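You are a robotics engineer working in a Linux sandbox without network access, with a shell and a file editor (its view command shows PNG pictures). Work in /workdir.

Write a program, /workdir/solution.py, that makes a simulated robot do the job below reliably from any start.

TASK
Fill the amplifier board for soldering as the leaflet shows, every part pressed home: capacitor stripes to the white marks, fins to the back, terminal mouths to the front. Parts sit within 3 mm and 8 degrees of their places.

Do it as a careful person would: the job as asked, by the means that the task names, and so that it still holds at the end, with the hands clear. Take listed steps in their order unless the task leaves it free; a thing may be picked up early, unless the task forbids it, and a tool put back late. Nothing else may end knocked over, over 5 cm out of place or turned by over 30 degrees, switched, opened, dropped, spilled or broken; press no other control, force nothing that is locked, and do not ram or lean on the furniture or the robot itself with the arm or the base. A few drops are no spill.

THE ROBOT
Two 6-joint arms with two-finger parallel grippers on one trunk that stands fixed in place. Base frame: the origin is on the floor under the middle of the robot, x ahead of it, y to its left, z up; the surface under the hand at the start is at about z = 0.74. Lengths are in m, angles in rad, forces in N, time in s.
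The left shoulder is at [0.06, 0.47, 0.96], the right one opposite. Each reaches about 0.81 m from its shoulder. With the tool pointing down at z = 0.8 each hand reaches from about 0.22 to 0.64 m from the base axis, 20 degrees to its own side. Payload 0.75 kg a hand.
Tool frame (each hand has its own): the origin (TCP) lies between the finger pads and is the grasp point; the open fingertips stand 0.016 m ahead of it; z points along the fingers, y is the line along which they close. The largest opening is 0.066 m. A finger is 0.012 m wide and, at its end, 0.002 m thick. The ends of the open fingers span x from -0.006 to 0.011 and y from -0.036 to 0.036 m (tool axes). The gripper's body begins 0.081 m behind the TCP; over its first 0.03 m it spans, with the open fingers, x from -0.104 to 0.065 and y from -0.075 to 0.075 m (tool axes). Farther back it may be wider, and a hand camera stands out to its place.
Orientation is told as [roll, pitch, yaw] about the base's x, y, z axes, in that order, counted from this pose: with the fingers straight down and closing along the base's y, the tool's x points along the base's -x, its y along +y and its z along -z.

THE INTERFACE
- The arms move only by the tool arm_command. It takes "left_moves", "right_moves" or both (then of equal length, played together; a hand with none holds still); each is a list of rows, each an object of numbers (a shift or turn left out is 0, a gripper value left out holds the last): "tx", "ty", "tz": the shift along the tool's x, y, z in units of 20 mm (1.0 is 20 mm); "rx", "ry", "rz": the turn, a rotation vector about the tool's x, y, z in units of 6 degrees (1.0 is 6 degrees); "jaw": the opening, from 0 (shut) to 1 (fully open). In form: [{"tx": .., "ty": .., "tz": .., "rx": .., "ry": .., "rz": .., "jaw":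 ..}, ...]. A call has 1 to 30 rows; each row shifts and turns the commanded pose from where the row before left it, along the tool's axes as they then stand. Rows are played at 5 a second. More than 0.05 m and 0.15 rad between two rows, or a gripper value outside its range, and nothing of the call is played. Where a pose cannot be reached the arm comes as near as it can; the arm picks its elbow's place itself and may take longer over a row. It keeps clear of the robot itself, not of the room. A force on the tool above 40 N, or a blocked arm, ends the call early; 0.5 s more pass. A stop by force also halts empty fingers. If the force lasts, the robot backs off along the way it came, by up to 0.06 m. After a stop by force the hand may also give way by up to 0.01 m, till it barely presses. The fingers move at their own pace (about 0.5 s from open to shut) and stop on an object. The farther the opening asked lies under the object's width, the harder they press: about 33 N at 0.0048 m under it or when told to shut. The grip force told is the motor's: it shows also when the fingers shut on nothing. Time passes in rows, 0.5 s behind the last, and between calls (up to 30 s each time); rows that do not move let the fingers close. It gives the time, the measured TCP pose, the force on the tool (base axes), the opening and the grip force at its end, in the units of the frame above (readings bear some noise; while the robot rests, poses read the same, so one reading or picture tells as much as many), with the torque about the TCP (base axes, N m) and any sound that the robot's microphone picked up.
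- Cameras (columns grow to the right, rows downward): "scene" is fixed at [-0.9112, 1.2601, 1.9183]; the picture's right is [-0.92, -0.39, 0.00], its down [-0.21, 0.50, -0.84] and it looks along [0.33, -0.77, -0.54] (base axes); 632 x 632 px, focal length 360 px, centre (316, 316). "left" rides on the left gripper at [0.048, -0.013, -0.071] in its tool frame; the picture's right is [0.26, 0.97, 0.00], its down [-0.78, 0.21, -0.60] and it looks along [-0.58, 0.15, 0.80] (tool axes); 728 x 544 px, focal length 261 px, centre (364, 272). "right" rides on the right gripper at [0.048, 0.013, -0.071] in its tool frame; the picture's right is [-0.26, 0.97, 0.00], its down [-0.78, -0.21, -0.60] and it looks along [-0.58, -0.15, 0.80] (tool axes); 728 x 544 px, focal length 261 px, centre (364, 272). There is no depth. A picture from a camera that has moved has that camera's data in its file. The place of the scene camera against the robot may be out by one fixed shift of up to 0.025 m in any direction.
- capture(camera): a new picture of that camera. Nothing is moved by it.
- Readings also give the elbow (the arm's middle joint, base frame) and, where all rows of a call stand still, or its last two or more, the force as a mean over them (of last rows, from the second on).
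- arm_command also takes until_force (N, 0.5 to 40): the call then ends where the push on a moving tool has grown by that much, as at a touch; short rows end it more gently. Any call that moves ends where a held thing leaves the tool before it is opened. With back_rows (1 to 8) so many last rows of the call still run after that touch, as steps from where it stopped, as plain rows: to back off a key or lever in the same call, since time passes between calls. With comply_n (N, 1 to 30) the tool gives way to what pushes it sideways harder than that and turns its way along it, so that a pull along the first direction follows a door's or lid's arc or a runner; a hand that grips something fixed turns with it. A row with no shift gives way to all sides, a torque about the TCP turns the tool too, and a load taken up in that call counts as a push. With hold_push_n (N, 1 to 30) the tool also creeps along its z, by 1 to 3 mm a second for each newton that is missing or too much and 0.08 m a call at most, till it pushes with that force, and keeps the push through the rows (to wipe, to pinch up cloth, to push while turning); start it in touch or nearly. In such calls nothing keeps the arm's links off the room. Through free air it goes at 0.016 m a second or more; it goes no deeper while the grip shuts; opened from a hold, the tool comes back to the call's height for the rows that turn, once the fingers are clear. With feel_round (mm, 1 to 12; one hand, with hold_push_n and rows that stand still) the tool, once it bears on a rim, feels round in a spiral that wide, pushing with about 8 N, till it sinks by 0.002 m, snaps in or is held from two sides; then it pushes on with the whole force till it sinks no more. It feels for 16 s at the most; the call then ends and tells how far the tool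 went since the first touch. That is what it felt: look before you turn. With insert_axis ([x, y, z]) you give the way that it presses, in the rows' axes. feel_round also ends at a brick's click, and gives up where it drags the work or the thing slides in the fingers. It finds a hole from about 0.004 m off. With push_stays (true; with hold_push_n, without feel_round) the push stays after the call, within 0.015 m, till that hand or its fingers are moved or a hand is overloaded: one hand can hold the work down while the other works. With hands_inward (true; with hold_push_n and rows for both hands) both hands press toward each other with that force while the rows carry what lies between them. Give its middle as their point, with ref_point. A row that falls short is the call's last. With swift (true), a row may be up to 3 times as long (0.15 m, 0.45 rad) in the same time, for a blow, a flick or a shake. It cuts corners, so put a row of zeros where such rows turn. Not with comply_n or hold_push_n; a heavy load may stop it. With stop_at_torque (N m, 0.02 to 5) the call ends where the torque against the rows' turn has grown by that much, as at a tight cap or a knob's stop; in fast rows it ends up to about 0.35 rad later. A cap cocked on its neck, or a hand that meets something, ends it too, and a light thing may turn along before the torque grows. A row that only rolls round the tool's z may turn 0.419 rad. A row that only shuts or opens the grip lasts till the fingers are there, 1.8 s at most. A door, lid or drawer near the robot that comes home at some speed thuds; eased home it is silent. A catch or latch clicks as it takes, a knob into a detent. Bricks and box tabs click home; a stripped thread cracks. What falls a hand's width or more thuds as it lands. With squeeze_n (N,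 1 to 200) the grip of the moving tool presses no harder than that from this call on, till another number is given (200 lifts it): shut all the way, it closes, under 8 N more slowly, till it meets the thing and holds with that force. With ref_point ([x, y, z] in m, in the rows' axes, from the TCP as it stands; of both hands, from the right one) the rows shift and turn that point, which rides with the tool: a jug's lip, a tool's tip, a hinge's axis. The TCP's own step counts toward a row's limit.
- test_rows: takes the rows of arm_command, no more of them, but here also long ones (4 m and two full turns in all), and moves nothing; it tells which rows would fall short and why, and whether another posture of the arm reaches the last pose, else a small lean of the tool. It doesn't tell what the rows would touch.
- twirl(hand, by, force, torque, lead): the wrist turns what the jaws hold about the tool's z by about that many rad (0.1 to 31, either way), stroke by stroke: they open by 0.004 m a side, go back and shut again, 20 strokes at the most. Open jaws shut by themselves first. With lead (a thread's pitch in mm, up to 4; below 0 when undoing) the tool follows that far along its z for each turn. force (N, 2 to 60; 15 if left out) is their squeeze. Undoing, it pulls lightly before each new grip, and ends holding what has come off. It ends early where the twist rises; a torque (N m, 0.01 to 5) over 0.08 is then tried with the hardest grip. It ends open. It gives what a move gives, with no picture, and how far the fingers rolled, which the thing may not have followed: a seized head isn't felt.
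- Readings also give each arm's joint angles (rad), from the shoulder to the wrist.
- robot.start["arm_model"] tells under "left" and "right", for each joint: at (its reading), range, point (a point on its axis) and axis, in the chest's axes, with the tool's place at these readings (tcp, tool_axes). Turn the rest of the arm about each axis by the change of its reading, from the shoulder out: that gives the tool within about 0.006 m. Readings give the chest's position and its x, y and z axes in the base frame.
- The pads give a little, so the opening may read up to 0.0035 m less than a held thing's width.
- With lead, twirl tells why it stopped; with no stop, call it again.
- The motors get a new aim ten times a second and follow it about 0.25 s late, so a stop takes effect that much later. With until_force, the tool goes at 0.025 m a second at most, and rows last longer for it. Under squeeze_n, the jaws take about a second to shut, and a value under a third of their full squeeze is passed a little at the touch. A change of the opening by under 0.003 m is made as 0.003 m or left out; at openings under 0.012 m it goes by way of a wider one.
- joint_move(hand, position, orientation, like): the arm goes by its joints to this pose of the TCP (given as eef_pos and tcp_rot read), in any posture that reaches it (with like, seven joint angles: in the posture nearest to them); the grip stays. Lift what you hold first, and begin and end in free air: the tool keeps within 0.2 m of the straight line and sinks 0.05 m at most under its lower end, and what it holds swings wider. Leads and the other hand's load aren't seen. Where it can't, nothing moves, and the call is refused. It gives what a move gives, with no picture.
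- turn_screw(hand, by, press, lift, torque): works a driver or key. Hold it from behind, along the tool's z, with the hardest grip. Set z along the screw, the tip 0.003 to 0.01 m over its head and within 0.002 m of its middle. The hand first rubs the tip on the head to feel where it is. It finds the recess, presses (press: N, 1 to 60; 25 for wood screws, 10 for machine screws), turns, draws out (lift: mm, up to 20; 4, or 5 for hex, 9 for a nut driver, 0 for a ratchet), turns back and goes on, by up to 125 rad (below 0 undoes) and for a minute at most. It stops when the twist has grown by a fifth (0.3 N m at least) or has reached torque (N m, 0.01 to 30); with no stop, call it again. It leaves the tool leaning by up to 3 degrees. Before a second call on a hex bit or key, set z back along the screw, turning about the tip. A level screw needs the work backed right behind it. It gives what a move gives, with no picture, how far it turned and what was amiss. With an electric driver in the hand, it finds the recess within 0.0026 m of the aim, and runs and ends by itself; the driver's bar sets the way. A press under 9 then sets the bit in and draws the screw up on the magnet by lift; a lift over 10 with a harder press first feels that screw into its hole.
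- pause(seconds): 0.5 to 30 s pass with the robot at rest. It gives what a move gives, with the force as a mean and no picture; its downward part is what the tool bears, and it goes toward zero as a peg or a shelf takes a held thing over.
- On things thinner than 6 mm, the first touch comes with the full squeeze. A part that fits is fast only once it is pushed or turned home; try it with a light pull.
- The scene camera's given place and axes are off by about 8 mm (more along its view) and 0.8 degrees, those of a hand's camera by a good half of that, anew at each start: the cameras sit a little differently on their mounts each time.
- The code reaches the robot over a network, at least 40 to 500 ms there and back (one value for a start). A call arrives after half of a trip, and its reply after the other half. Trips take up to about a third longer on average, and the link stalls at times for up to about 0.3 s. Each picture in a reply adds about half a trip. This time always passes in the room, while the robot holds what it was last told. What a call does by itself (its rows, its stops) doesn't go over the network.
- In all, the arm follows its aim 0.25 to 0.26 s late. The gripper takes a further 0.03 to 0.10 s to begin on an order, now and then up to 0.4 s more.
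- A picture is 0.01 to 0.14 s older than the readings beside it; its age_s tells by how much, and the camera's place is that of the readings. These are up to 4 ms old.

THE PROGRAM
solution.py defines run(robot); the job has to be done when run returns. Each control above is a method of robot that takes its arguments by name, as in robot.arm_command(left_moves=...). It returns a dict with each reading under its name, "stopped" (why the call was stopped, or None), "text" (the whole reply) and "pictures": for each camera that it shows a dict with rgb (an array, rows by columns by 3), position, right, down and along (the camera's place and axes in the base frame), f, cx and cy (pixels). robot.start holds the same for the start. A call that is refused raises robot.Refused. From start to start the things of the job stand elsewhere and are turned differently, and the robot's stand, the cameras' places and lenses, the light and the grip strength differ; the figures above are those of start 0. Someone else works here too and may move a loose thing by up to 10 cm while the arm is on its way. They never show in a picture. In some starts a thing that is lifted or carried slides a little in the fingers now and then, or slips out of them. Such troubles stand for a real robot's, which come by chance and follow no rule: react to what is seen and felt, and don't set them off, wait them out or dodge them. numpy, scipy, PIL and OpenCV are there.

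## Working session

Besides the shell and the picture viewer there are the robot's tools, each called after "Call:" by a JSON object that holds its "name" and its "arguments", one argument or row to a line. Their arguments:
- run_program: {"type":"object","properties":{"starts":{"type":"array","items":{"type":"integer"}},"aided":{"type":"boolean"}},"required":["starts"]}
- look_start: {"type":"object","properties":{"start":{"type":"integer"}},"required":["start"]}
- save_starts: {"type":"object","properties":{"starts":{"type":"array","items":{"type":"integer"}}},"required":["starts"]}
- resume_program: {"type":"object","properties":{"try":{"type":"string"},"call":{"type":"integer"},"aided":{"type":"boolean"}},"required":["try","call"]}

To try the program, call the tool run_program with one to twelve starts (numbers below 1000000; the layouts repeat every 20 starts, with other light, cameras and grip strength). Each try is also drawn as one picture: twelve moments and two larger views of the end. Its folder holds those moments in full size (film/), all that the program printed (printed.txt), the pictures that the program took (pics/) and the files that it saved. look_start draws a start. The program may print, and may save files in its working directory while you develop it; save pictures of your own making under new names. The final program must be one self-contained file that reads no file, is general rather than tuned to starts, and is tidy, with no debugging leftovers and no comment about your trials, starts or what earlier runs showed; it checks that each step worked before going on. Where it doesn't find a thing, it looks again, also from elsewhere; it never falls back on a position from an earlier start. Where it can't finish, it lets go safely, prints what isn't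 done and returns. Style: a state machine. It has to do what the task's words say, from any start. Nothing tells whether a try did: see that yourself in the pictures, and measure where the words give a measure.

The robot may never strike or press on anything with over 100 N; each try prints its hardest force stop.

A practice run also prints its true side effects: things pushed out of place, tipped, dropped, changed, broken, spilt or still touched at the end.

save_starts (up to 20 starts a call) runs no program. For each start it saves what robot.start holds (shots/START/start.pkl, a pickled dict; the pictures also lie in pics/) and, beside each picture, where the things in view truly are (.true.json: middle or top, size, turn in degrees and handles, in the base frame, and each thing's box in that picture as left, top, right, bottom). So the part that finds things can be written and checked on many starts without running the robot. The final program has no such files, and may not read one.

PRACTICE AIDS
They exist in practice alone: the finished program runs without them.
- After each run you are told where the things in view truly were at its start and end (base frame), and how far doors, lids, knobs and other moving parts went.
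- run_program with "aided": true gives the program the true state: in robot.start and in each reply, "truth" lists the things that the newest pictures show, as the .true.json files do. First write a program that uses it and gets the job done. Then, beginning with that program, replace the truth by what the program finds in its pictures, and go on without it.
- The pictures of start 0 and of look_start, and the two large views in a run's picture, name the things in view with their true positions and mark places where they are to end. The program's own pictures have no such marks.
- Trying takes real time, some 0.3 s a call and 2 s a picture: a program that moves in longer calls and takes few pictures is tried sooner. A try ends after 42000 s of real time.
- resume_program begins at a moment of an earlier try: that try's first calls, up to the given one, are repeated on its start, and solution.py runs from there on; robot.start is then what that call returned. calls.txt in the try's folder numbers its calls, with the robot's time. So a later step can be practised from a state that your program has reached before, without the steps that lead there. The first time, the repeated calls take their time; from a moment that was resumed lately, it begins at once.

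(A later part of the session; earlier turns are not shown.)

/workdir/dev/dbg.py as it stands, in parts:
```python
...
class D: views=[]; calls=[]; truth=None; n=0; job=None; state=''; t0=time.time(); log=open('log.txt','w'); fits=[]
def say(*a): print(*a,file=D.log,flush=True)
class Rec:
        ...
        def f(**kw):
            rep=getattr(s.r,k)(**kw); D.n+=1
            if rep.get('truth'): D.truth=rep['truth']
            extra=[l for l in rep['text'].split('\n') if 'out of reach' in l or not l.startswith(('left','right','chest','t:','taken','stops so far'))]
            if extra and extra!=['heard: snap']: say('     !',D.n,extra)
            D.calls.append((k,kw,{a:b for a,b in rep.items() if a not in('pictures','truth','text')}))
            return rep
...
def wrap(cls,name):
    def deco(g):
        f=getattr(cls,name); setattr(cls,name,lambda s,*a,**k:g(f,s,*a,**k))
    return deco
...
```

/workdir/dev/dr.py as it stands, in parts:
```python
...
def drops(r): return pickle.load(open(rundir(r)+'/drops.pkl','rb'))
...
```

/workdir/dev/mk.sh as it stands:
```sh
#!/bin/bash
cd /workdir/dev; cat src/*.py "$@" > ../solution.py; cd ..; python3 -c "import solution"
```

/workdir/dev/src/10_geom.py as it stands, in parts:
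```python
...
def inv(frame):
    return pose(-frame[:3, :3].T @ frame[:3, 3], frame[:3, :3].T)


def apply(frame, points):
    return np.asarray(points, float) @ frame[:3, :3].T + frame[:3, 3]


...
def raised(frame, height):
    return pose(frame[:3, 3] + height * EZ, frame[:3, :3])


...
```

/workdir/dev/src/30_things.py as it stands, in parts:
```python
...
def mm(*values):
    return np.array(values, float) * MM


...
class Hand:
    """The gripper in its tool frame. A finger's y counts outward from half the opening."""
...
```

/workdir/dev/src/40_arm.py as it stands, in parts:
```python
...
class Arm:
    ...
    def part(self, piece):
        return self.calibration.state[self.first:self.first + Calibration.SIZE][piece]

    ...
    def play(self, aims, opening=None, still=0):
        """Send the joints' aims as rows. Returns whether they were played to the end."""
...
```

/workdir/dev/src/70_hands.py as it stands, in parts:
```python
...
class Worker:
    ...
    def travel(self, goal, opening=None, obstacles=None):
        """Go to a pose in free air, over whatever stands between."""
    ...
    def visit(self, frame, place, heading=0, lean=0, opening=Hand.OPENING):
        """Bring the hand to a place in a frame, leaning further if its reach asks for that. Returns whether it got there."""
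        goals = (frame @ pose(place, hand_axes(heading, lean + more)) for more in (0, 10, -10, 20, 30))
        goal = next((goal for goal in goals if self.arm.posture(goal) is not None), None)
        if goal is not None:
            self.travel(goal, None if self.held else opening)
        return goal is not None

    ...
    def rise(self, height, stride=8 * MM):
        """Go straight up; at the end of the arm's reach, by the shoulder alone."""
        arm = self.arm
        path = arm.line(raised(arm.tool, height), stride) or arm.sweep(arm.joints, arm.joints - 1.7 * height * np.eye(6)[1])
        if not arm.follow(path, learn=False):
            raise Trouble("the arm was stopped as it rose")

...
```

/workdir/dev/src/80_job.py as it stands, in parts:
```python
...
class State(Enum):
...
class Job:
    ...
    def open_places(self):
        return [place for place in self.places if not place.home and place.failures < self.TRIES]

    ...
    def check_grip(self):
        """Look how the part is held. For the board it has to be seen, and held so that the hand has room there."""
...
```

```bash
cd /workdir/dev && cat src/70_hands.py; sed -n 58,140p src/55_fallen.py
```

```text
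# ---------------------------------------------------------------- moving among the things

class Trouble(Exception):
    """A step didn't work."""


class Worker:
    """The moves of one arm among the things on the bench."""
    ROOM = 15 * MM          # kept to all things on the way
    GRIP_MOMENT = 0.04      # N m that a part bears without swinging between the fingers

    def __init__(self, scene, arm):
        self.scene, self.arm, self.gap_at_grasp, self.strained = scene, arm, 0.0, False
        self.hold, self.views = None, []        # how the part was thought to be held, with its doubt, and the views of it since

    @property
    def held(self):
        return next((part for part in self.scene.parts if part.holder is self.arm), None)

    def travel(self, goal, opening=None, obstacles=None):
        """Go to a pose in free air, over whatever stands between."""
        arm, part = self.arm, self.held
        end = arm.posture(goal)
        if end is None:
            raise Trouble("a pose is out of reach")
        points = Hand.points(arm.mount, max(arm.gap, opening or 0))
        if part:
            points = np.vstack([points, apply(part.relative, part.kind.skin)])
        obstacles = obstacles or self.scene.obstacles(part)
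        for lift in (0, 0.05, 0.1, 0.16, 0.24):
            rise = lift * np.eye(6)[1]
            path = arm.sweep(arm.joints - rise, end - rise)
            if all(clearance(apply(arm.tool_at(joints), points), obstacles, self.ROOM) >= self.ROOM for joints in path[:-1]):
                break
        if lift:
            path = arm.sweep(arm.joints, arm.joints - rise) + path + arm.sweep(end - rise, end)
        if not arm.follow(path, opening, still=2):
            raise Trouble("the arm was stopped on its way")
        if np.linalg.norm(self.miss(goal, Hand.PAD)) > 15 * MM and not arm.touches():       # the robot's aim has parted from the one kept here
            arm.aim = arm.aim + arm.joints - end
            self.go(goal)

    def visit(self, frame, place, heading=0, lean=0, opening=Hand.OPENING):
        """Bring the hand to a place in a frame, leaning further if its reach asks for that. Returns whether it got there."""
        goals = (frame @ pose(place, hand_axes(heading, lean + more)) for more in (0, 10, -10, 20, 30))
        goal = next((goal for goal in goals if self.arm.posture(goal) is not None), None)
        if goal is not None:
            self.travel(goal, None if self.held else opening)
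        return goal is not None

    def look_over(self, lookouts):
        """Pictures from these places on this arm's side."""
        side, tray = self.arm.side, self.scene.tray
        return [self.look() for x, y, z, heading, lean in lookouts if self.visit(tray.frame, mm(x, side * y, z), side * heading, lean)]

    def look_round(self, point):
        """Pictures of a thing at this point from all sides that the arm can get to, each from as near as there is room."""
        arm, views, obstacles = self.arm, [], self.scene.obstacles() + [(pose(point), [Rod(25, -10, 20)])]
        ahead = np.degrees(np.arctan2(*(point - arm.shoulder)[1::-1]))
        for heading, lean in ((0, 0), (-80, 25), (-40, 38), (0, 42), (40, 38), (80, 25), (150, -35)):
            goals = (pose(point, rot(ahead * DEG * EZ) @ rot(-more * DEG * EY) @ hand_axes(heading, lean)) @ pose(-distance * EZ)
                     for distance in mm(60, 80, 105, 135) for more in (0, 12, 25))
            goal = next((goal for goal in goals if arm.posture(goal) is not None and
                         clearance(apply(goal, Hand.points(arm.mount, Hand.OPENING)), obstacles) > self.ROOM), None)
            if goal is not None:
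                self.travel(goal, Hand.OPENING, obstacles)
                views.append(self.look())
        return views

    def stand_by(self):
        """Get out of the other arm's way, well above the bench."""
        place = np.array([0.38, 0.42 * self.arm.side, BENCH + 0.26])
        if np.linalg.norm(self.arm.tool[:3, 3] - place) > 0.05:
            self.visit(np.eye(4), place)

    def find_fixtures(self):
        side = self.arm.side
        lookouts = ((0.47, 0.15, -20), (0.40, 0.05, -10), (0.45, 0.3, -35), (0.5, 0.0, 0), (0.35, 0.2, 10))
        if not any(self.visit(np.eye(4), (x, side * y, BENCH + 0.26), side * heading, 25) and self.scene.survey(self.arm) for x, y, heading in lookouts):
            raise Trouble("the tray and the board aren't found")

    def get_clear(self):
        """Rise until the fingers are over all things."""
        height = min(Board.LEVEL + 75 * MM - self.arm.tool[2, 3], 60 * MM)
        if height > 0:
            self.rise(height)

    def go(self, goal, stride=20 * MM, learn=True):
        """Go straight to a pose."""
        path = self.arm.line(goal, stride)
        if path is None:
            raise Trouble("a pose is out of reach")
        if not self.arm.follow(path, learn=learn):
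            raise Trouble("the arm was stopped")

    def rise(self, height, stride=8 * MM):
        """Go straight up; at the end of the arm's reach, by the shoulder alone."""
        arm = self.arm
        path = arm.line(raised(arm.tool, height), stride) or arm.sweep(arm.joints, arm.joints - 1.7 * height * np.eye(6)[1])
        if not arm.follow(path, learn=False):
            raise Trouble("the arm was stopped as it rose")

    def miss(self, goal, point):
        """How far a point of the tool is from where it is in the goal's pose."""
        return apply(self.arm.tool, point) - apply(goal, point)

    def trim(self, goal, point, across, along, tries=6):
        """Move until a point of the tool is within so much of its goal sideways, and no more than so much over it. Returns what is left."""
        for _ in range(tries):
            miss = self.miss(goal, point)
            if np.hypot(*miss[:2]) < across and miss[2] < along or self.arm.touches():
                break
            level = raised(goal, miss[2]) if miss[2] < along else goal
            if np.linalg.norm(self.miss(level, point)) > 6 * MM:
                self.go(level)
            elif not self.arm.follow([self.arm.creep(level, point)]):
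                raise Trouble("the arm was stopped")
        return self.miss(goal, point)

    def look(self):
        view = self.scene.look(self.arm)
        if self.scene.tray.lost or self.scene.board.lost:
            raise Trouble("the tray or the board isn't where it was")
        return view

    def spot(self, part, doubt=STANDING):
        return self.scene.spot([self.look()], part, doubt)

    def doubt_hold(self, slide, pivot):
        """Measure anew how the part is held; it may have slid and swung by about so much."""
        self.hold, self.views = self.swung(0, slide, pivot), []

    def swung(self, angle, slide, pivot):
        """The held part's pose in the hand after a swing about the closing line, and a doubt of it."""
        part = self.held
        relative = pose(Hand.PAD, rot(angle * EY)) @ pose(-Hand.PAD) @ part.relative
        slope = both(relative[:3, :3].T) @ lever(relative[:3, 3] - Hand.PAD)
        doubt = slope @ spread((slide, 0.4 * MM, slide), (1.5 * DEG, pivot, 1.5 * DEG)) @ slope.T + part.fallen * spread(0.4 * MM, 2 * DEG)
        may_have_rolled = part.kind.round and (part.fallen or self.strained)
        return relative, doubt + may_have_rolled * spread(0, 8 * DEG * EZ)

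    def fit_held(self, views, hold):
        """Fit the held part to views with different backgrounds. Returns how well the last view agrees with its pose, and that pose."""
        part, (relative, doubt) = self.held, hold
        for view in views:
            view.camera = self.arm.tool @ self.arm.mount
        frame = self.scene.fit_part(views, part.kind, self.arm.tool @ relative, doubt, part, alike=True).frame
        return self.scene.fit_part(views[-1:], part.kind, frame, spread(0.1 * MM, 0.3 * DEG), part).agreement, frame

    def check_held(self):
        """Look how the part lies between the fingers. Returns whether it is seen."""
        arm, part = self.arm, self.held
        if arm.gap < 2 * MM:
            raise Trouble(f"the {part.kind.name} has left the fingers")
        if arm.gap < self.gap_at_grasp - 1.0 * MM and not part.kind.round:
            self.lay_flat(part)
            self.doubt_hold(2 * MM, 5 * DEG)
        view = self.look()
        agreement, frame = self.fit_held(self.views[-3:] + [view], self.hold)
        if agreement < 0.55 or self.strained:        # it may have slid, but it hardly swings in free air
            cost_of_swing = 0 if self.strained or part.fallen else (0.025 if self.views else 0.005) / DEG
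            best, expected = agreement + 0.09, frame
            for angle, pivot in np.array([(0, 1.5), (0, 5), (-9, 5), (9, 5), (-18, 5), (18, 5)]) * DEG:
                hold = self.swung(angle, 3 * MM, pivot)
                better, slid = self.fit_held([view], hold)
                merit = better - cost_of_swing * np.linalg.norm(difference(slid, expected)[3:])
                if merit > best:
                    best, agreement, frame, self.hold, self.views = merit, better, slid, hold, []
        self.strained = False
        if agreement > SEEN:
            self.views.append(view)
            part.give(arm, frame)
        return agreement > SEEN

    def lay_flat(self, part):
        """The fingers have closed further, so the part has turned between them until its sides lie on the pads."""
        heading, middle, *_ = min(part.kind.holds[:2], key=lambda hold: abs(hold[2] * MM - self.arm.gap - 1 * MM))
        closing, middle = part.relative[1, :3], pose(mm(*middle, 0))
        turn = (np.arctan2(-closing[0], closing[1]) - heading * DEG + np.pi / 2) % np.pi - np.pi / 2
        part.relative = part.relative @ middle @ pose(axes=rot(turn * EZ)) @ inv(middle)
        self.gap_at_grasp = self.arm.gap

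    def land(self, tool, point, height, leeway):
        """Lower a point of the tool to a height over its place in a pose, aiming off by how it missed before.

        leeway holds the misses that are allowed, as two vectors in its columns.
        """
        aim = tool
        for attempt in range(12):
            self.trim(raised(aim, height + 8 * MM), point, 0.8 * MM, 2.5 * MM, 4)
            self.go(raised(aim, height), 4 * MM, learn=False)
            miss = self.miss(tool, point) * (1, 1, 0)
            if np.linalg.norm(np.linalg.pinv(leeway) @ miss) < 1 + 0.07 * attempt:
                return
            aim = pose(-0.45 * np.clip(miss, -1.5 * MM, 1.5 * MM)) @ aim
            self.go(raised(aim, height + 11 * MM), learn=False)
        raise Trouble("the hand can't be brought down where it is wanted")

    def land_held(self, goal, leeway):
        """Lower the held part until its feet touch, within a leeway along the x and y of its goal."""
        part = self.held
        self.land(goal @ inv(part.relative), apply(part.relative, part.kind.feet.mean(0)), part.kind.depth - 2 * MM, goal[:3, :2] * leeway)

    def sink(self, goal):
        """Lower the landed part onto a seat that takes no force. Returns the height that it was left at."""
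        tool = goal @ inv(self.held.relative)
        self.go(raised(tool, -2 * MM), 3 * MM, learn=False)
        if self.miss(tool, Hand.PAD)[2] > 0:
            self.go(raised(tool, -3 * MM), 3 * MM, learn=False)
        return self.miss(tool, Hand.PAD)[2]

    def slide(self, landing, way):
        """Let the landed part settle, and slide it by a vector or until it meets something."""
        arm, part = self.arm, self.held
        for _, height in self.pressing(raised(landing, part.kind.depth) @ inv(part.relative), Hand.PAD, (1, 1, 1.5, 2), np.zeros(3)):
            if height < 0.5 * MM:
                break
        start = arm.tool
        for force in (1, 2, 3, 4, 5.5, 7):
            arm.press(np.zeros(3), force * unit(way) - EZ, apply(arm.tool, Hand.PAD), 2)
            if (way - self.miss(start, Hand.PAD)) @ unit(way) < (0 if force < 4 else 0.8 * MM):
                break

    def pressing(self, tool, point, forces, drag, feet=None):
        """Press a point of the tool down ever harder. After each step, yields the force and the point's height over its place in a pose.

        The point is kept over that place, which moves by drag once it bears on the part. A held part can swing about
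        the fingers' closing line, so the hand is braced where it overhangs the part's feet.
        """
        arm, ahead, start = self.arm, unit(np.cross(tool[:3, 1], EZ)), apply(tool, point)
        overhang, tall = (0, 1) if feet is None else (np.clip(0, min((feet - start) @ ahead), max((feet - start) @ ahead)), (start - feet[0])[2])
        rest, bias, forces, waits = start, 0.0, list(forces), 3
        while forces:
            miss = apply(arm.tool, point) - rest
            bias = np.clip(bias - 700 * np.sign(miss @ ahead) * max(abs(miss @ ahead) - 0.5 * MM, 0), -3, 3)
            brace = np.sign(overhang) * max(forces[0] * abs(overhang) - self.GRIP_MOMENT, 0) / tall
            shift = -np.r_[1.2 * miss[:2], np.clip(miss[2], 0, 2 * MM)]
            if not arm.press(shift, (brace + bias) * ahead - forces[0] * EZ, rest + miss, 2):
                return
            rest = start + drag
            miss = apply(arm.tool, point) - rest
            yield forces[0], miss[2]
            if np.hypot(*miss[:2]) > 3 * MM + np.linalg.norm(drag) or arm.force[2] > 34:
                return
            if abs(miss @ ahead) > 1.5 * MM and waits:
                waits -= 1
            else:
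                forces.pop(0)

    def press(self, goal, forces, drag, done):
        """Press the landed part until done() holds, or it stands on its pins, or the fingers slide on it. Returns whether it gave way."""
        part, heights, blocked = self.held, [], True
        for force, height in self.pressing(goal @ inv(part.relative), Hand.PAD, forces, drag, apply(goal, part.kind.feet)):
            heights.append(height)
            blocked = height > part.kind.perch and heights[0] - height < 0.09 * MM * max(force - forces[0], 5)
            if done() or blocked and force > forces[0] or height < -2.5 * MM:
                break
        self.ease()
        return not blocked

    def sticks(self):
        """Whether the held part withstands a light pull."""
        start = self.arm.tool
        self.rise(10 * MM, 3 * MM)
        stuck = self.miss(start, Hand.PAD)[2] < 2.5 * MM
        if stuck:
            self.ease()
        return stuck

    def push(self, tool, forces, aside, done):
        """Push a part whose top leans aside with the fingertips, which are to end at this pose, until done() holds. Returns the last force."""
        force, start = 0, pose(0.6 * aside) @ tool
        self.land(start, Hand.TIP, 0.5 * MM, np.eye(3, 2) * 1.1 * MM)
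        for force, height in self.pressing(start, Hand.TIP, forces, -0.6 * aside):
            if done() or height < -4 * MM:
                break
        self.ease()
        return force

    def ease(self):
        """Stop pressing; the board may have crept meanwhile."""
        self.arm.press(np.zeros(3), -1e-6 * EZ, apply(self.arm.tool, Hand.PAD), 2)
        self.scene.board.doubt(1 * MM, 0.3 * DEG)
        self.strained = True

    def open(self):
        self.arm.play([], max(self.arm.gap + PLAY_ROUND_PART + 1 * MM, 14 * MM), still=1)
def filled(scene, views, points):
    """How well the views agree that something strange is at these points, from -1 to 1."""
    screens = [(scene.tray.frame, [Tray.plate] + Tray.strips), (scene.board.frame, [Board.plate])]
    votes = np.zeros((len(views), len(points)), np.float32)
    for view, vote in zip(views, votes):
        seen = view.usable(points)
        seen[seen] = unhidden(view.camera[:3, 3], points[seen], screens, 0)
        vote[seen] = ndimage.map_coordinates(strangeness(scene, view), view.project(points[seen])[0].T[::-1], order=0)
    votes = np.minimum(votes, 2 * votes)
    share = votes.sum(0) / (np.abs(votes).sum(0) + 1.5)
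    for frame, solids in scene.obstacles():
        local = apply(inv(frame), points)
        share[np.any([solid.distance(local) < -0.5 * MM for solid in solids], axis=0)] = -1.5
    return share


def lattice(*ranges):
    return np.stack(np.meshgrid(*(np.arange(*each) * MM for each in ranges), indexing="ij"), -1)


def suspects(scene, views, ground, least):
    """The few points over a stretch of ground at which the space is at least so strange, the strangest first."""
    grid = lattice(*((low + 5, high, 5) for low, high in zip(ground.low[:2] / MM, ground.high[:2] / MM)), (-7, 60, 5))
    points, found = apply(scene.tray.frame, grid.reshape(-1, 3)), []
    score = ndimage.gaussian_filter(np.maximum(filled(scene, views, points), 0).reshape(grid.shape[:3]) ** 3, 1.0).ravel()
    while score.max() > least and len(found) < 3:
        found.append(points[score.argmax()])
        score[np.linalg.norm(points - found[-1], axis=1) < 40 * MM] = 0
    return found


def rough_poses(scene, views, kind, point):
    """Different poses near a point in which a part fills the strange space, the best first."""
    grid, random, count = point + lattice(*[(-42, 42.1, 1.5)] * 3), np.random.default_rng(0), 400
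    points = grid.reshape(-1, 3)
    field = ndimage.gaussian_filter(filled(scene, views, points).reshape(grid.shape[:3]), 0.8)
    places, turns = point + random.normal(0, 5 * MM, (count, 3)), Rotation.random(count, random_state=0).as_matrix()
    merits = np.full(count, -np.inf)
    for scale in np.geomspace(1, 0.1, 80):
        moved = places + random.normal(0, 4 * MM * scale, (count, 3))
        turned = Rotation.from_rotvec(random.normal(0, 20 * DEG * scale, (count, 3))).as_matrix() @ turns
        cells = ((kind.flesh - kind.middle) @ turned.transpose(0, 2, 1) + (moved - points[0])[:, None]) / (1.5 * MM)
        merit = ndimage.map_coordinates(field, cells.transpose(2, 0, 1), order=1, cval=-1).mean(1)
        better = merit > merits
        places[better], turns[better], merits[better] = moved[better], turned[better], merit[better]
    poses = []
    for i in np.argsort(-merits):
        frame = pose(places[i], turns[i]) @ pose(-kind.middle)
        if merits[i] > max(0.7 * merits.max(), 0) and all(np.trace(frame[:3, :3].T @ other[:3, :3]) < 1 + 2 * np.cos(30 * DEG) for other in poses):
            poses.append(frame)
    return poses[:24]


def pins_seen(scene, views, kind, frame):
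    """What speaks for a part's pins being where they are in this pose."""
    def outline(view, frame):
        edges = scene.outline_of(kind, scene.around(frame))(view, frame)
        return edges[apply(inv(frame), edges[:, 0:3])[:, 2] < -1 * MM]

    return fit_pose(views, outline, frame, spread(0.3 * MM, 0.5 * DEG)).evidence


def find_fallen(scene, views, kind, point):
    """The pose of a part that lies any way up near a point; None where there is none."""
    fits = [scene.fit_part(views, kind, frame, spread(1.5 * MM, 7 * DEG)) for frame in rough_poses(scene, views, kind, point)]
    best = max(fits, key=lambda fit: fit.evidence, default=None)
    if best and kind is not FUSE:       # its marks and its pins tell the turns apart in which it looks much the same
        turns = (rot(roll * DEG * EZ) @ rot(flip * DEG * EX) for roll in range(0, 360, 30 if kind.round else 180) for flip in (0, 180))
        doubt = spread(0.7 * MM, np.array([3, 3, 12 if kind.round else 3]) * DEG)
        fits = [scene.fit_part(views, kind, best.frame @ pose(kind.middle, turn) @ pose(-kind.middle), doubt) for turn in turns]
        best = max(fits, key=lambda fit: fit.evidence + 3 * pins_seen(scene, views, kind, fit.frame))
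    if best is None or best.agreement < SEEN:
        return None
    roll = np.arctan2(best.frame[2, 0], best.frame[2, 2]) * (kind is FUSE)        # any side of a fuse can be its top
    return best.frame @ pose(kind.middle, rot(roll * EY)) @ pose(-kind.middle)
```

```bash
cd /workdir/dev && grep -n "LEAFLET" -A16 src/30_things.py | head -50; cat > hook_bench.py <<'EOF'
CUT=3200; D.rng=None; D.drops=[]
@wrap(Job,'carry')
def _(f,s):
    w=s.worker; arm=w.arm; part=w.held
    if len(D.drops)>=3 or s.place in D.drops or part.fallen: return f(s)
    D.drops.append(s.place); T=s.scene.tray.frame; back=raised(arm.tool,0.02)
    x=D.rng.uniform(-200,120); y=arm.side*(D.rng.uniform(500,720) if arm.side<0 else D.rng.uniform(440,490))
    w.visit(T,mm(x,y,90),20*arm.side)
    lowest=min(apply(part.where,part.kind.skin)[:,2].min(),apply(arm.tool,Hand.TIP)[2])
    w.rise(T[2,3]-0.006-lowest); say('  DROP',part.kind.name,'at',apply(inv(T)@arm.tool,Hand.PAD)*1e3)
    arm.play([],0.05,still=3); w.rise(0.06); w.travel(back); arm.play([],0,still=2); s.check_grip()
@wrap(Job,'choose')
def _(f,s):
    if D.rng is None:
        D.rng=np.random.default_rng(int(s.scene.robot.start['pictures']['left']['rgb'].sum()))
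        s.places=[s.places[i] for i in D.rng.permutation(len(s.places))]
        s.places.sort(key=lambda p:not all(q.relative[1,3]<0 for q in s.scene.parts if q.kind is p.kind) and D.rng.random()<0.7)
    return State.FINISH if len(D.drops)>=3 and (D.drops[-1] not in s.open_places() or D.drops[-1].failures>=4) else f(s)
EOF
./mk.sh dbg.py hook_bench.py; cat ev.sh
```

```text
127:LEAFLET = (
128-    ((FUSE, -43, 113), (FUSE, -43, 62)),
129-    ((TERMINAL, -43, -82), (TERMINAL, -43, -117)),
130-    ((RELAY, 43, -112), (RECTIFIER, 0, 110)),
131-    ((COIL, 0, -108), (COIL, -43, -47)),
132-    ((RESISTOR, 0, -3), (RESISTOR, 0, 28), (RESISTOR, 0, -34), (RESISTOR, 0, -65)),
133-    ((SLIM, 0, 62), (SLIM, -43, -15)),
134-    ((MEDIUM, 43, 23), (MEDIUM, -43, 18)),
135-    ((TRANSISTOR, 41, -20), (TRANSISTOR, 41, -64)),
136-    ((BIG, 43, 66), (BIG, 43, 113)),
137-)
138-FUSE_SEAT = mm(0, 0.25, 4.5)     # where a fuse lies in its clips, from the middle of their print
139-
140-
141-def print_of(kind, centre):
142-    """The white print and the holes of one place."""
143-    boxes = {FUSE: (17.7, 45.7), TERMINAL: (15.6, 22.5), RELAY: (15.7, 31.6), RECTIFIER: (8.6, 32.5), RESISTOR: (12.6, 16.6)}
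--
170:    clips = [Box((-50.5, y + side * 9.8, 0), (-35.5, y + side * 21.5, 14.5)) for _, _, y in LEAFLET[0] for side in (-1, 1)]
171-    solids = [plate] + holder + clips
172:    places = [print_of(kind, mm(x, y, 0)) for step in LEAFLET for kind, x, y in step]
173-    prints = [rows[:, 0:3] for rows in places]
174-    edges = np.vstack(places + [segment(mm(65.8, -138, 0), mm(65.8, 138, 0), -EX, STEP, (0, 1, -1), 4 * MM)])
175-
176-    @classmethod
177-    def outline(cls, eye):
178-        return cls.edges
179-
180-
181-class Tray:
182-    """The blue job board with its slotted strips and the fuses' cradles; the frame lies on the middle of its top."""
183-    LEVEL = BENCH + 12 * MM
184-    SIZE = mm(309, 798.6)
185-    ROWS, SLOT, TOP = (-75, 0, 75), (185, 375), 12.5
186-    CRADLES, CRADLE_SEAT = ((-105, 45), (-105, -45)), 6.4
187-    LEDGE = -156.2      # a transistor lands there with its pins past the front edge, and can stand on its heat sink
188-    FRONT = -155.0      # where the pins touch that edge
#!/bin/bash
grep -h -E "DROP|find|FALLEN|TROUBLE|^stock|LAY_DOWN ->|left the tool" /workdir/runs/$1/log.txt | grep -v "has left the fingers" | sed -E 's/^(stock [0-9]+ [0-9]+).*/\1/; s/ +/ /g; s/array\(//; s/\[ /[/g; s/ t [0-9]+$//; s/(-?[0-9]{2,})\.[0-9]?/\1/g; s/TROUBLE /T /; s/ capacitor| block//; s/ row [0-9]+ of [0-9]+ at//; s/\[[^]]*\] (\[[^]]*\] (left|right) FALLEN)/\1/; s/call //' | cut -c1-150 | uniq -w 30
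```

Call:
{"name": "run_program", "arguments": {
  "starts": [340,341,342,343],
  "aided": true
}}

```text
start 340: the program ran to its end; ended at 1267 s after 728 calls; force stops 0; side effects: none; picture: runs/033_start340/film.png
truly, at the start (base frame, m): big capacitor middle [0.64, 0.21, 0.782], turned -90.0 degrees; big capacitor middle [0.64, 0.35, 0.782], turned 90.0 degrees; medium capacitor middle [0.565, 0.21, 0.777], turned -90.0 degrees; medium capacitor middle [0.64, -0.35, 0.777], turned -90.0 degrees; slim capacitor middle [0.49, 0.28, 0.773], turned 90.0 degrees; slim capacitor middle [0.49, -0.35, 0.773], turned -90.0 degrees; cement resistor middle [0.49, 0.21, 0.774], turned -90.0 degrees; cement resistor middle [0.565, 0.28, 0.774], turned -90.0 degrees; cement resistor middle [0.49, -0.28, 0.774], turned -90.0 degrees; copper coil middle [0.565, 0.35, 0.772], turned -90.0 degrees; copper coil middle [0.565, -0.21, 0.772], turned -90.0 degrees; finned transistor middle [0.645, 0.28, 0.777], turned -90.0 degrees; finned transistor middle [0.645, -0.21, 0.777], turned -90.0 degrees; speaker relay middle [0.64, -0.28, 0.774], turned 90.0 degrees; bridge rectifier middle [0.49, 0.35, 0.772], turned -90.0 degrees; terminal block middle [0.49, -0.21, 0.771], turned -90.0 degrees
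truly, at the end (base frame, m): big capacitor middle [0.617, 0.065, 0.81], turned -90.0 degrees; big capacitor middle [0.64, 0.356, 0.782], turned -89.0 degrees; medium capacitor middle [0.565, 0.21, 0.777], turned -90.0 degrees; medium capacitor middle [0.64, -0.35, 0.777], turned -90.0 degrees; slim capacitor middle [0.49, 0.28, 0.773], turned 90.0 degrees; slim capacitor middle [0.49, -0.35, 0.773], turned -90.0 degrees; cement resistor middle [0.49, 0.21, 0.774], turned -90.0 degrees; cement resistor middle [0.565, 0.28, 0.774], turned -90.0 degrees; cement resistor middle [0.49, -0.28, 0.774], turned -90.0 degrees; cement resistor middle [0.565, -0.35, 0.774], turned -90.0 degrees; copper coil middle [0.565, 0.35, 0.772], turned -90.0 degrees; copper coil middle [0.573, -0.109, 0.8], turned -90.0 degrees; finned transistor middle [0.62, -0.064, 0.804], turned -90.0 degrees; finned transistor middle [0.652, -0.607, 0.752], turned 117.0 degrees; speaker relay middle [0.64, -0.28, 0.774], turned 90.0 degrees; terminal block middle [0.49, -0.21, 0.771], turned -90.0 degrees
truly, parts that move: door lever turns from 0 (shut) to 40 (open) degrees: -0 at the start, -0 to -0 on the way, -0 at the end
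carry: the big capacitor has left the fingers
carry: the transistor has left the fingers
search: the arm was stopped on its way
grasp: the tray or the board isn't where it was
carry: the coil has left the fingers
Not pressed home: resistor, big capacitor, medium capacitor, terminal block, fuse, terminal block, relay, slim capacitor, resistor, transistor, medium capacitor, fuse, slim capacitor, resistor, resistor, coil, rectifier.
calls 728 time 1363

start 341: the program ran to its end; ended at 2724 s after 1387 calls; force stops 0; side effects: none; picture: runs/033_start341/film.png
truly, at the start (base frame, m): big capacitor middle [0.64, 0.21, 0.782], turned -90.0 degrees; big capacitor middle [0.64, 0.35, 0.782], turned 90.0 degrees; medium capacitor middle [0.565, 0.21, 0.777], turned -90.0 degrees; medium capacitor middle [0.64, -0.35, 0.777], turned -90.0 degrees; slim capacitor middle [0.49, 0.28, 0.773], turned 90.0 degrees; cement resistor middle [0.49, 0.21, 0.774], turned -90.0 degrees; cement resistor middle [0.565, 0.28, 0.774], turned -90.0 degrees; cement resistor middle [0.49, -0.28, 0.774], turned -90.0 degrees; cement resistor middle [0.565, -0.35, 0.774], turned -90.0 degrees; copper coil middle [0.565, 0.35, 0.772], turned -90.0 degrees; copper coil middle [0.565, -0.21, 0.772], turned -90.0 degrees; finned transistor middle [0.645, 0.28, 0.777], turned -90.0 degrees; finned transistor middle [0.645, -0.21, 0.777], turned -90.0 degrees; speaker relay middle [0.64, -0.28, 0.774], turned 90.0 degrees; bridge rectifier middle [0.49, 0.35, 0.772], turned -90.0 degrees; terminal block middle [0.49, -0.21, 0.771], turned -90.0 degrees
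truly, at the end (base frame, m): big capacitor middle [0.64, 0.21, 0.782], turned -90.0 degrees; big capacitor middle [0.64, 0.35, 0.782], turned 90.0 degrees; medium capacitor middle [0.565, 0.21, 0.777], turned -90.0 degrees; medium capacitor middle [0.64, -0.35, 0.777], turned -90.0 degrees; slim capacitor middle [0.49, -0.35, 0.773], turned -90.0 degrees; cement resistor middle [0.565, 0.28, 0.774], turned -90.0 degrees; cement resistor middle [0.49, -0.28, 0.774], turned -90.0 degrees; cement resistor middle [0.565, -0.35, 0.774], turned -90.0 degrees; copper coil middle [0.565, 0.35, 0.772], turned -90.0 degrees; finned transistor middle [0.353, 0.384, 0.748], turned -68.0 degrees; finned transistor middle [0.62, -0.021, 0.805], turned -90.0 degrees; speaker relay middle [0.615, -0.113, 0.801], turned -90.0 degrees; terminal block middle [0.53, -0.117, 0.798], turned -90.0 degrees; terminal block middle [0.354, -0.661, 0.75], turned 161.0 degrees; cartridge fuse middle [0.459, -0.045, 0.764], turned -90.0 degrees
truly, parts that move: door turns from 0 (shut) to 100 (open) degrees: 0 at the start, 0 to 0 on the way, 0 at the end; door lever turns from 0 (shut) to 40 (open) degrees: -0 at the start, -0 to -0 on the way, -0 at the end
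carry: the transistor has left the fingers
carry: the terminal block has left the fingers
carry: the relay has left the fingers
Not pressed home: terminal block, fuse, rectifier, resistor, coil, resistor, big capacitor, coil, big capacitor, fuse, slim capacitor, medium capacitor, medium capacitor, resistor, resistor, transistor, slim capacitor.
calls 1387 time 2546

start 342: the program ran to its end; ended at 2388 s after 1383 calls; force stops 0; side effects: none; picture: runs/033_start342/film.png
truly, at the start (base frame, m): big capacitor middle [0.64, 0.21, 0.782], turned -90.0 degrees; big capacitor middle [0.64, 0.35, 0.782], turned 90.0 degrees; medium capacitor middle [0.565, 0.21, 0.777], turned -90.0 degrees; medium capacitor middle [0.64, -0.35, 0.777], turned -90.0 degrees; slim capacitor middle [0.49, 0.28, 0.773], turned 90.0 degrees; cement resistor middle [0.49, 0.21, 0.774], turned -90.0 degrees; cement resistor middle [0.565, 0.28, 0.774], turned -90.0 degrees; cement resistor middle [0.49, -0.28, 0.774], turned -90.0 degrees; copper coil middle [0.565, 0.35, 0.772], turned -90.0 degrees; copper coil middle [0.565, -0.21, 0.772], turned -90.0 degrees; finned transistor middle [0.645, 0.28, 0.777], turned -90.0 degrees; finned transistor middle [0.645, -0.21, 0.777], turned -90.0 degrees; speaker relay middle [0.64, -0.28, 0.774], turned 90.0 degrees; bridge rectifier middle [0.49, 0.35, 0.772], turned -90.0 degrees; terminal block middle [0.49, -0.21, 0.771], turned -90.0 degrees; terminal block middle [0.565, -0.28, 0.771], turned 90.0 degrees
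truly, at the end (base frame, m): big capacitor middle [0.64, 0.21, 0.782], turned -90.0 degrees; big capacitor middle [0.64, 0.35, 0.782], turned 90.0 degrees; medium capacitor middle [0.531, 0.018, 0.805], turned -90.0 degrees; medium capacitor middle [0.532, -0.691, 0.752], turned -119.0 degrees; slim capacitor middle [0.49, -0.35, 0.773], turned -90.0 degrees; cement resistor middle [0.566, 0.206, 0.774], turned -89.0 degrees; cement resistor middle [0.49, -0.28, 0.774], turned -90.0 degrees; cement resistor middle [0.565, -0.35, 0.774], turned -90.0 degrees; finned transistor middle [0.645, 0.28, 0.777], turned -90.0 degrees; speaker relay middle [0.64, -0.28, 0.774], turned 90.0 degrees; terminal block middle [0.531, -0.117, 0.798], turned -90.0 degrees; terminal block middle [0.55, -0.671, 0.75], turned 158.0 degrees
truly, parts that move: door lever turns from 0 (shut) to 40 (open) degrees: -0 at the start, -0 to -0 on the way, -0 at the end; door turns from 0 (shut) to 100 (open) degrees: 0 at the start, 0 to 0 on the way, 0 at the end
carry: the terminal block has left the fingers
carry: the medium capacitor has left the fingers
carry: the resistor has left the fingers
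insert: a pose is out of reach
insert: a pose is out of reach
insert: the resistor is held so that the hand has no room at its seat
carry: the arm was stopped on its way
Not pressed home: terminal block, resistor, relay, transistor, resistor, fuse, transistor, medium capacitor, slim capacitor, fuse, coil, big capacitor, coil, resistor, rectifier, big capacitor, resistor, slim capacitor.
calls 1383 time 2461

start 343: the program ran to its end; ended at 1489 s after 765 calls; force stops 0; side effects: none; picture: runs/033_start343/film.png
truly, at the start (base frame, m): big capacitor middle [0.64, 0.21, 0.782], turned -90.0 degrees; big capacitor middle [0.64, 0.35, 0.782], turned 90.0 degrees; medium capacitor middle [0.565, 0.21, 0.777], turned -90.0 degrees; slim capacitor middle [0.49, 0.28, 0.773], turned 90.0 degrees; cement resistor middle [0.49, 0.21, 0.774], turned -90.0 degrees; cement resistor middle [0.565, 0.28, 0.774], turned -90.0 degrees; copper coil middle [0.565, 0.35, 0.772], turned -90.0 degrees; copper coil middle [0.565, -0.21, 0.772], turned -90.0 degrees; finned transistor middle [0.645, 0.28, 0.777], turned -90.0 degrees; finned transistor middle [0.645, -0.21, 0.777], turned -90.0 degrees; speaker relay middle [0.64, -0.28, 0.774], turned 90.0 degrees; bridge rectifier middle [0.49, 0.35, 0.772], turned -90.0 degrees; terminal block middle [0.49, -0.21, 0.771], turned -90.0 degrees; terminal block middle [0.565, -0.28, 0.771], turned 90.0 degrees; cartridge fuse middle [0.459, 0.045, 0.764], turned -90.0 degrees; cartridge fuse middle [0.459, -0.045, 0.764], turned -90.0 degrees
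truly, at the end (base frame, m): big capacitor middle [0.64, 0.21, 0.782], turned -90.0 degrees; big capacitor middle [0.64, 0.35, 0.782], turned 90.0 degrees; medium capacitor middle [0.64, -0.35, 0.777], turned -90.0 degrees; slim capacitor middle [0.49, 0.28, 0.773], turned 90.0 degrees; slim capacitor middle [0.49, -0.35, 0.773], turned -90.0 degrees; cement resistor middle [0.49, 0.21, 0.774], turned -90.0 degrees; cement resistor middle [0.565, 0.28, 0.774], turned -90.0 degrees; cement resistor middle [0.565, -0.35, 0.774], turned -90.0 degrees; copper coil middle [0.565, 0.35, 0.772], turned -90.0 degrees; finned transistor middle [0.645, 0.28, 0.777], turned -90.0 degrees; speaker relay middle [0.64, -0.28, 0.774], turned 90.0 degrees; bridge rectifier middle [0.49, 0.35, 0.772], turned -90.0 degrees; terminal block middle [0.49, -0.21, 0.771], turned -90.0 degrees; cartridge fuse middle [0.459, -0.045, 0.764], turned -90.0 degrees
truly, parts that move: door lever turns from 0 (shut) to 40 (open) degrees: -0 at the start, -0 to -0 on the way, -0 at the end
carry: the resistor has left the fingers
carry: the resistor is held so that the hand has no room at its seat
carry: the medium capacitor has left the fingers
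carry: the terminal block has left the fingers
grasp: the fingers don't get down to the terminal block
approach: the terminal block isn't where it was
Not pressed home: relay, resistor, transistor, terminal block, transistor, coil, medium capacitor, resistor, slim capacitor, fuse, fuse, big capacitor, resistor, rectifier, coil, slim capacitor, big capacitor.
calls 765 time 1513
```

```bash
cd /workdir/dev && for s in 340 341 342 343; do echo == $s; ./ev.sh 033_start$s; grep -h '!' ../runs/033_start$s/log.txt | cut -c1-260 | head -8; done
```

```text
== 340
stock 20 59
 DROP big at [50 452 11]
 find big [85 460 8.] v39-44 ([84, 456, 2.6]), 90, '0.55') ([0.647, 0.455], -63, 90, 0.734)
big [66 446] left FALLEN h28 l0 s-5 / h-90 l-0 s0 bed -> [75 375] 113
big [73 375] left FALLEN h91 l28 s-15 / h140 l-60 s-0 -> [75 355] 136
 DROP transistor at [68 -624 2.1]
 find transistor [165 295 18] v73-79 None ([0.645, 0.28], -90, 0, 0.758)
 find transistor [165 335 18] v80-86 None ([0.645, 0.28], -90, 0, 0.758)
 find transistor [150 260 33] v87-93 None ([0.645, 0.28], -90, 0, 0.758)
 find transistor [165 310 23] v105-111 None ([0.645, 0.28], -90, 0, 0.758)
 find transistor [40 495 58] v112-117 None ([0.645, 0.28], -90, 0, 0.758)
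 find transistor [165 -305 28] v118-124 None ([0.652, -0.607], 117, 90, 0.74)
 find transistor [80 -625 3.] v133-138 None ([0.652, -0.607], 117, 90, 0.74)
 find transistor [95 -665 -7.] v139-144 None ([0.652, -0.607], 117, 90, 0.74)
 T SEARCH the arm was stopped on its way 387
 T GRASP the tray or the board isn't where it was 437
 DROP coil at [-182 -689 13]
 find coil [165 305 18] v176-182 None ([0.565, 0.35], -90, 0, 0.758)
 find coil [155 265 28] v183-189 None ([0.565, 0.35], -90, 0, 0.758)
 find coil [165 345 18] v190-196 None ([0.565, 0.35], -90, 0, 0.758)
 find coil [40 495 58] v208-213 None ([0.565, 0.35], -90, 0, 0.758)
 find coil [165 -305 28] v214-220 None ([0.565, 0.35], -90, 0, 0.758)
 find coil [85 -630 3.] v229-234 None ([0.565, 0.35], -90, 0, 0.758)
 find coil [-165 -710 -7.] v235-240 ([-166, -707, -1.2]), 90, '0.45') ([0.395, -0.705], -146, 91, 0.74)
coil [-172 -699 ] right FALLEN h-56 l-36 s-4 / h10 l54 s0 -> [75 -205] 652
     ! 387 ["right hand out of reach, approached as far as the arm can: row 18 (row 18: the arm would meet the robot's body; short by 0.006 m and 0.052 rad)"]
== 341
stock 20 59
 DROP transistor at [-192 460 7.1]
 find transistor [-170 465 -7.] v39-44 None ([0.353, 0.384], -68, 90, 0.74)
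 find transistor [60 -355 58] v45-50 None ([0.645, -0.21], -90, 0, 0.758)
 find transistor [55 -495 38] v51-56 None ([0.645, -0.21], -90, 0, 0.758)
 find transistor [165 320 13] v68-74 None ([0.353, 0.384], -68, 90, 0.74)
 find transistor [165 -315 23] v75-81 None ([0.645, -0.21], -90, 0, 0.758)
 find transistor [235 595 -7.] v90-93 None ([0.353, 0.384], -68, 90, 0.74)
 find transistor [-165 455 8.] v94-99 None ([0.353, 0.384], -68, 90, 0.74)
 find transistor [225 565 18] v100-104 None ([0.353, 0.384], -68, 90, 0.74)
 DROP terminal at [-202 -649 12]
 find terminal [-105 -495 38] v123-128 None ([0.354, -0.661], 161, 90, 0.744)
 find terminal [150 -310 28] v129-135 None 
 find terminal [-210 390 -7.] v147-152 None 
 find terminal [165 320 18] v153-159 None 
 find terminal [80 -630 -2.] v168-173 None 
 find terminal [50 -620 23] v174-179 None 
 find terminal [100 -665 -7.] v180-185 None 
stock 18 511
 find terminal [-210 390 -7.] v216-221 None ([0.531, -0.117], -90, 1, 0.785)
 find terminal [60 -495 38] v222-227 None 
 find terminal [40 495 58] v228-233 None 
 find terminal [165 -315 18] v245-251 None 
 find terminal [165 320 18] v252-258 None 
 find terminal [240 590 -7.] v267-270 None 
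 find terminal [195 335 33] v271-277 None 
stock 18 696
 find terminal [-105 -494 38 ] v303-308 None ([0.354, -0.661], 161, 90, 0.744)
 find terminal [165 299 18 ] v309-315 None ([0.354, -0.661], 161, 90, 0.744)
 find terminal [165 339 13 ] v316-322 None ([0.354, -0.661], 161, 90, 0.744)
 find terminal [-210 390 -7.] v334-339 None ([0.354, -0.661], 161, 90, 0.744)
 find terminal [165 320 13] v340-346 None ([0.354, -0.661], 161, 90, 0.744)
 find terminal [165 -309 23 ] v347-353 None 
 find terminal [85 -630 -7.] v362-367 None 
 find terminal [55 -620 18] v368-373 None 
 find terminal [-130 -535 -7.] v374-379 None ([0.354, -0.661], 161, 90, 0.744)
stock 18 907
 find terminal [-210 385 -7.] v405-410 None ([0.531, -0.117], -90, 1, 0.785)
 find terminal [65 -355 58] v411-416 None 
 find terminal [45 495 58] v417-422 None 
 find terminal [165 320 13] v434-440 None ([0.531, -0.117], -90, 1, 0.785)
 find terminal [165 -315 23] v441-447 None 
 find terminal [240 590 -7.] v456-459 None 
 find terminal [200 335 28] v460-466 None 
 DROP relay at [76 -604 4.1]
 find relay [160 -315 23] v480-486 None ([0.627, -0.594], -103, 90, 0.74)
 find relay [-100 -495 38] v487-492 None ([0.627, -0.594], -103, 90, 0.74)
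 find relay [-210 390 -7.] v504-509 None ([0.627, -0.594], -103, 90, 0.74)
 find relay [165 320 13] v510-516 None ([0.627, -0.594], -103, 90, 0.74)
 find relay [90 -635 -7.] v525-530 None ([0.627, -0.594], -103, 90, 0.74)
 find relay [55 -595 -7.] v531-536 ([59, -593, -4.4]), 90, '0.38') ([0.627, -0.594], -103, 90, 0.74)
relay [71 -596] right FALLEN h-14 l0 s-0 / h90 l0 s0 bed -> [-0. -292] 1229
relay [1.8 -293] right FALLEN h-89 l-30 s1 / h-0 l60 s0 -> [75 -205] 1258
== 342
stock 20 59
 DROP terminal at [-5.7 -662 6.3]
 find terminal [-125 -495 28] v39-44 None ([0.49, -0.21], -90, 0, 0.758)
 find terminal [-125 -460 58] v45-50 None 
 find terminal [155 320 23] v62-68 None 
 find terminal [50 495 58] v69-74 None 
 find terminal [95 -640 -7.] v83-88 None 
 find terminal [65 -620 13] v89-94 None ([0.55, -0.671], 158, 90, 0.744)
 find terminal [-135 -535 -2.] v95-100 None 
 DROP medium at [-43 -679 6. ]
 find medium [-125 -495 28] v120-125 None ([0.532, -0.691], -119, 90, 0.74)
 find medium [-125 -460 58] v126-131 None ([0.532, -0.691], -119, 90, 0.74)
 find medium [100 -290 58] v132-138 None ([0.532, -0.691], -119, 90, 0.74)
 find medium [50 495 58] v150-155 None ([0.565, 0.21], -90, 0, 0.758)
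 find medium [155 320 23] v156-162 None ([0.565, 0.21], -90, 0, 0.758)
 find medium [90 -635 -7.] v171-176 None ([0.532, -0.691], -119, 90, 0.74)
 find medium [60 -620 18] v177-182 None ([0.532, -0.691], -119, 90, 0.74)
 find medium [95 -675 -7.] v183-188 None ([0.532, -0.691], -119, 90, 0.74)
stock 18 514
 find terminal [-125 -495 28] v219-224 None 
 find terminal [-125 -465 58] v225-230 None 
 find terminal [165 325 13] v242-248 None 
 find terminal [45 495 58] v249-254 None 
 find terminal [85 -630 -7.] v263-268 None ([0.55, -0.671], 158, 90, 0.744)
 find terminal [55 -620 18] v269-274 None ([0.55, -0.671], 158, 90, 0.744)
 find terminal [95 -670 -7.] v275-280 None ([0.55, -0.671], 158, 90, 0.744)
stock 18 695
 find terminal [50 495 58] v306-311 None 
 find terminal [140 310 28] v312-318 None 
 find terminal [140 -475 8.] v319-324 None 
 find terminal [-125 -495 28] v336-341 None 
 find terminal [105 -290 58] v342-348 None ([0.531, -0.117], -90, 0, 0.785)
 find terminal [235 590 -7.] v357-360 None ([0.531, -0.117], -90, 0, 0.785)
 find terminal [200 570 -7.] v361-367 None ([0.531, -0.117], -90, 0, 0.785)
 find terminal [195 335 33] v368-374 None ([0.531, -0.117], -90, 0, 0.785)
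stock 18 887
 find terminal [-125 -495 28] v400-405 None 
 find terminal [-125 -460 58] v406-411 None 
 find terminal [155 320 23] v423-429 None 
 find terminal [50 495 58] v430-435 None 
 find terminal [95 -635 -7.] v444-449 None 
 find terminal [60 -620 13] v450-455 None ([0.55, -0.671], 158, 90, 0.744)
 find terminal [100 -675 -7.] v456-461 None ([0.55, -0.671], 158, 90, 0.744)
 DROP resistor at [-11 448 11]
 find resistor [5. 465 -7.] v475-480 ([2. , 464 , -6.9]), 90, '0.58') ([0.564, 0.463], -76, 90, 0.74)
resistor [-10 460] left FALLEN h15 l-0 s-1 / h-90 l0 s0 bed -> [-0. 318] 1095
resistor [0.9 317] left FALLEN h-90 l-30 s1 / h-0 l60 s-0 -> [0. 205] 1121
 T INSERT a pose is out of reach 1225
 T INSERT the resistor is held so that the hand has no room at its seat 1364
 T CARRY the arm was stopped on its way 1367
     ! 1367 ['left hand out of reach, approached as far as the arm can: row 1 (row 1: the arm is stretched; short by 0.012 m and 0.017 rad)']
== 343
stock 20 59
 DROP resistor at [-203 -547 5. ]
 find resistor [-120 -495 28] v39-44 None ([0.565, -0.35], -90, 0, 0.758)
 find resistor [-125 -460 58] v45-50 None ([0.365, -0.546], -110, 90, 0.744)
 find resistor [135 -310 33] v51-57 None ([0.565, -0.35], -90, 0, 0.758)
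 find resistor [165 -325 18] v69-75 None ([0.565, -0.35], -90, 0, 0.758)
 find resistor [165 320 23] v76-82 None ([0.565, 0.28], -90, 0, 0.758)
 find resistor [45 495 58] v83-88 None ([0.565, 0.28], -90, 0, 0.758)
 find resistor [75 -625 3.] v97-102 None ([0.49, 0.21], -90, 0, 0.758)
 find resistor [-195 -550 -7.] v103-108 ([-196, -546, -3.7]), 91, '0.47') ([0.365, -0.546], -110, 90, 0.744)
resistor [-208 -542 ] right FALLEN h-21 l-31 s-0 / h-0 l60 s-0 -> [-75 -255] 254
 T CARRY the resistor is held so that the hand has no room at its seat 264
resistor [-61 -254] right FALLEN h179 l-30 s-1 / h-0 l60 s-0 -> [-75 -255] 288
 DROP medium at [-69 482 9.7]
 find medium [60 495 58] v138-143 None ([0.492, 0.479], -63, 90, 0.736)
 find medium [-85 475 -7.] v144-149 ([-70, 479, -3.1]), 90, '0.55') ([0.492, 0.479], -63, 90, 0.736)
medium [-84 472] left FALLEN h27 l-36 s-2 / h-50 l54 s0 -> [0. 205] 409
 DROP terminal at [106 -647 4.9]
 find terminal [-120 -495 28] v173-178 None ([0.677, -0.677], -159, 90, 0.74)
 find terminal [-125 -460 58] v179-184 None ([0.677, -0.677], -159, 90, 0.74)
 find terminal [145 -320 33] v185-191 None ([0.677, -0.677], -159, 90, 0.74)
 find terminal [165 325 18] v203-209 None 
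 find terminal [55 495 58] v210-215 None 
 find terminal [115 -685 -7.] v224-229 ([113, -680, -3.7]), 88, '0.41') ([0.677, -0.677], -159, 90, 0.74)
terminal [110 -671] right FALLEN h-69 l49 s-7 / h90 l48 s-0 bed -> [-0. -314] 618
terminal [-1.1 -314] right FALLEN h89 l-30 s0 / h-0 l60 s-0 -> [0. -255] 645
 T GRASP the fingers don't get down to the terminal 655
terminal [-1.2 -312] right FALLEN h89 l-30 s2 / h-0 l60 s-0 -> [0. -255] 658
 T APPROACH the terminal isn't where it was 660
 find terminal [-15 -300 18] v248-253 ([-9.9, -303, 22]), 90, '0.58') ([0.555, -0.307], 14, 90, 0.765)
terminal [-10 -312] right FALLEN h88 l-30 s-1 / h90 l60 s-0 -> [0. -280] 698
```

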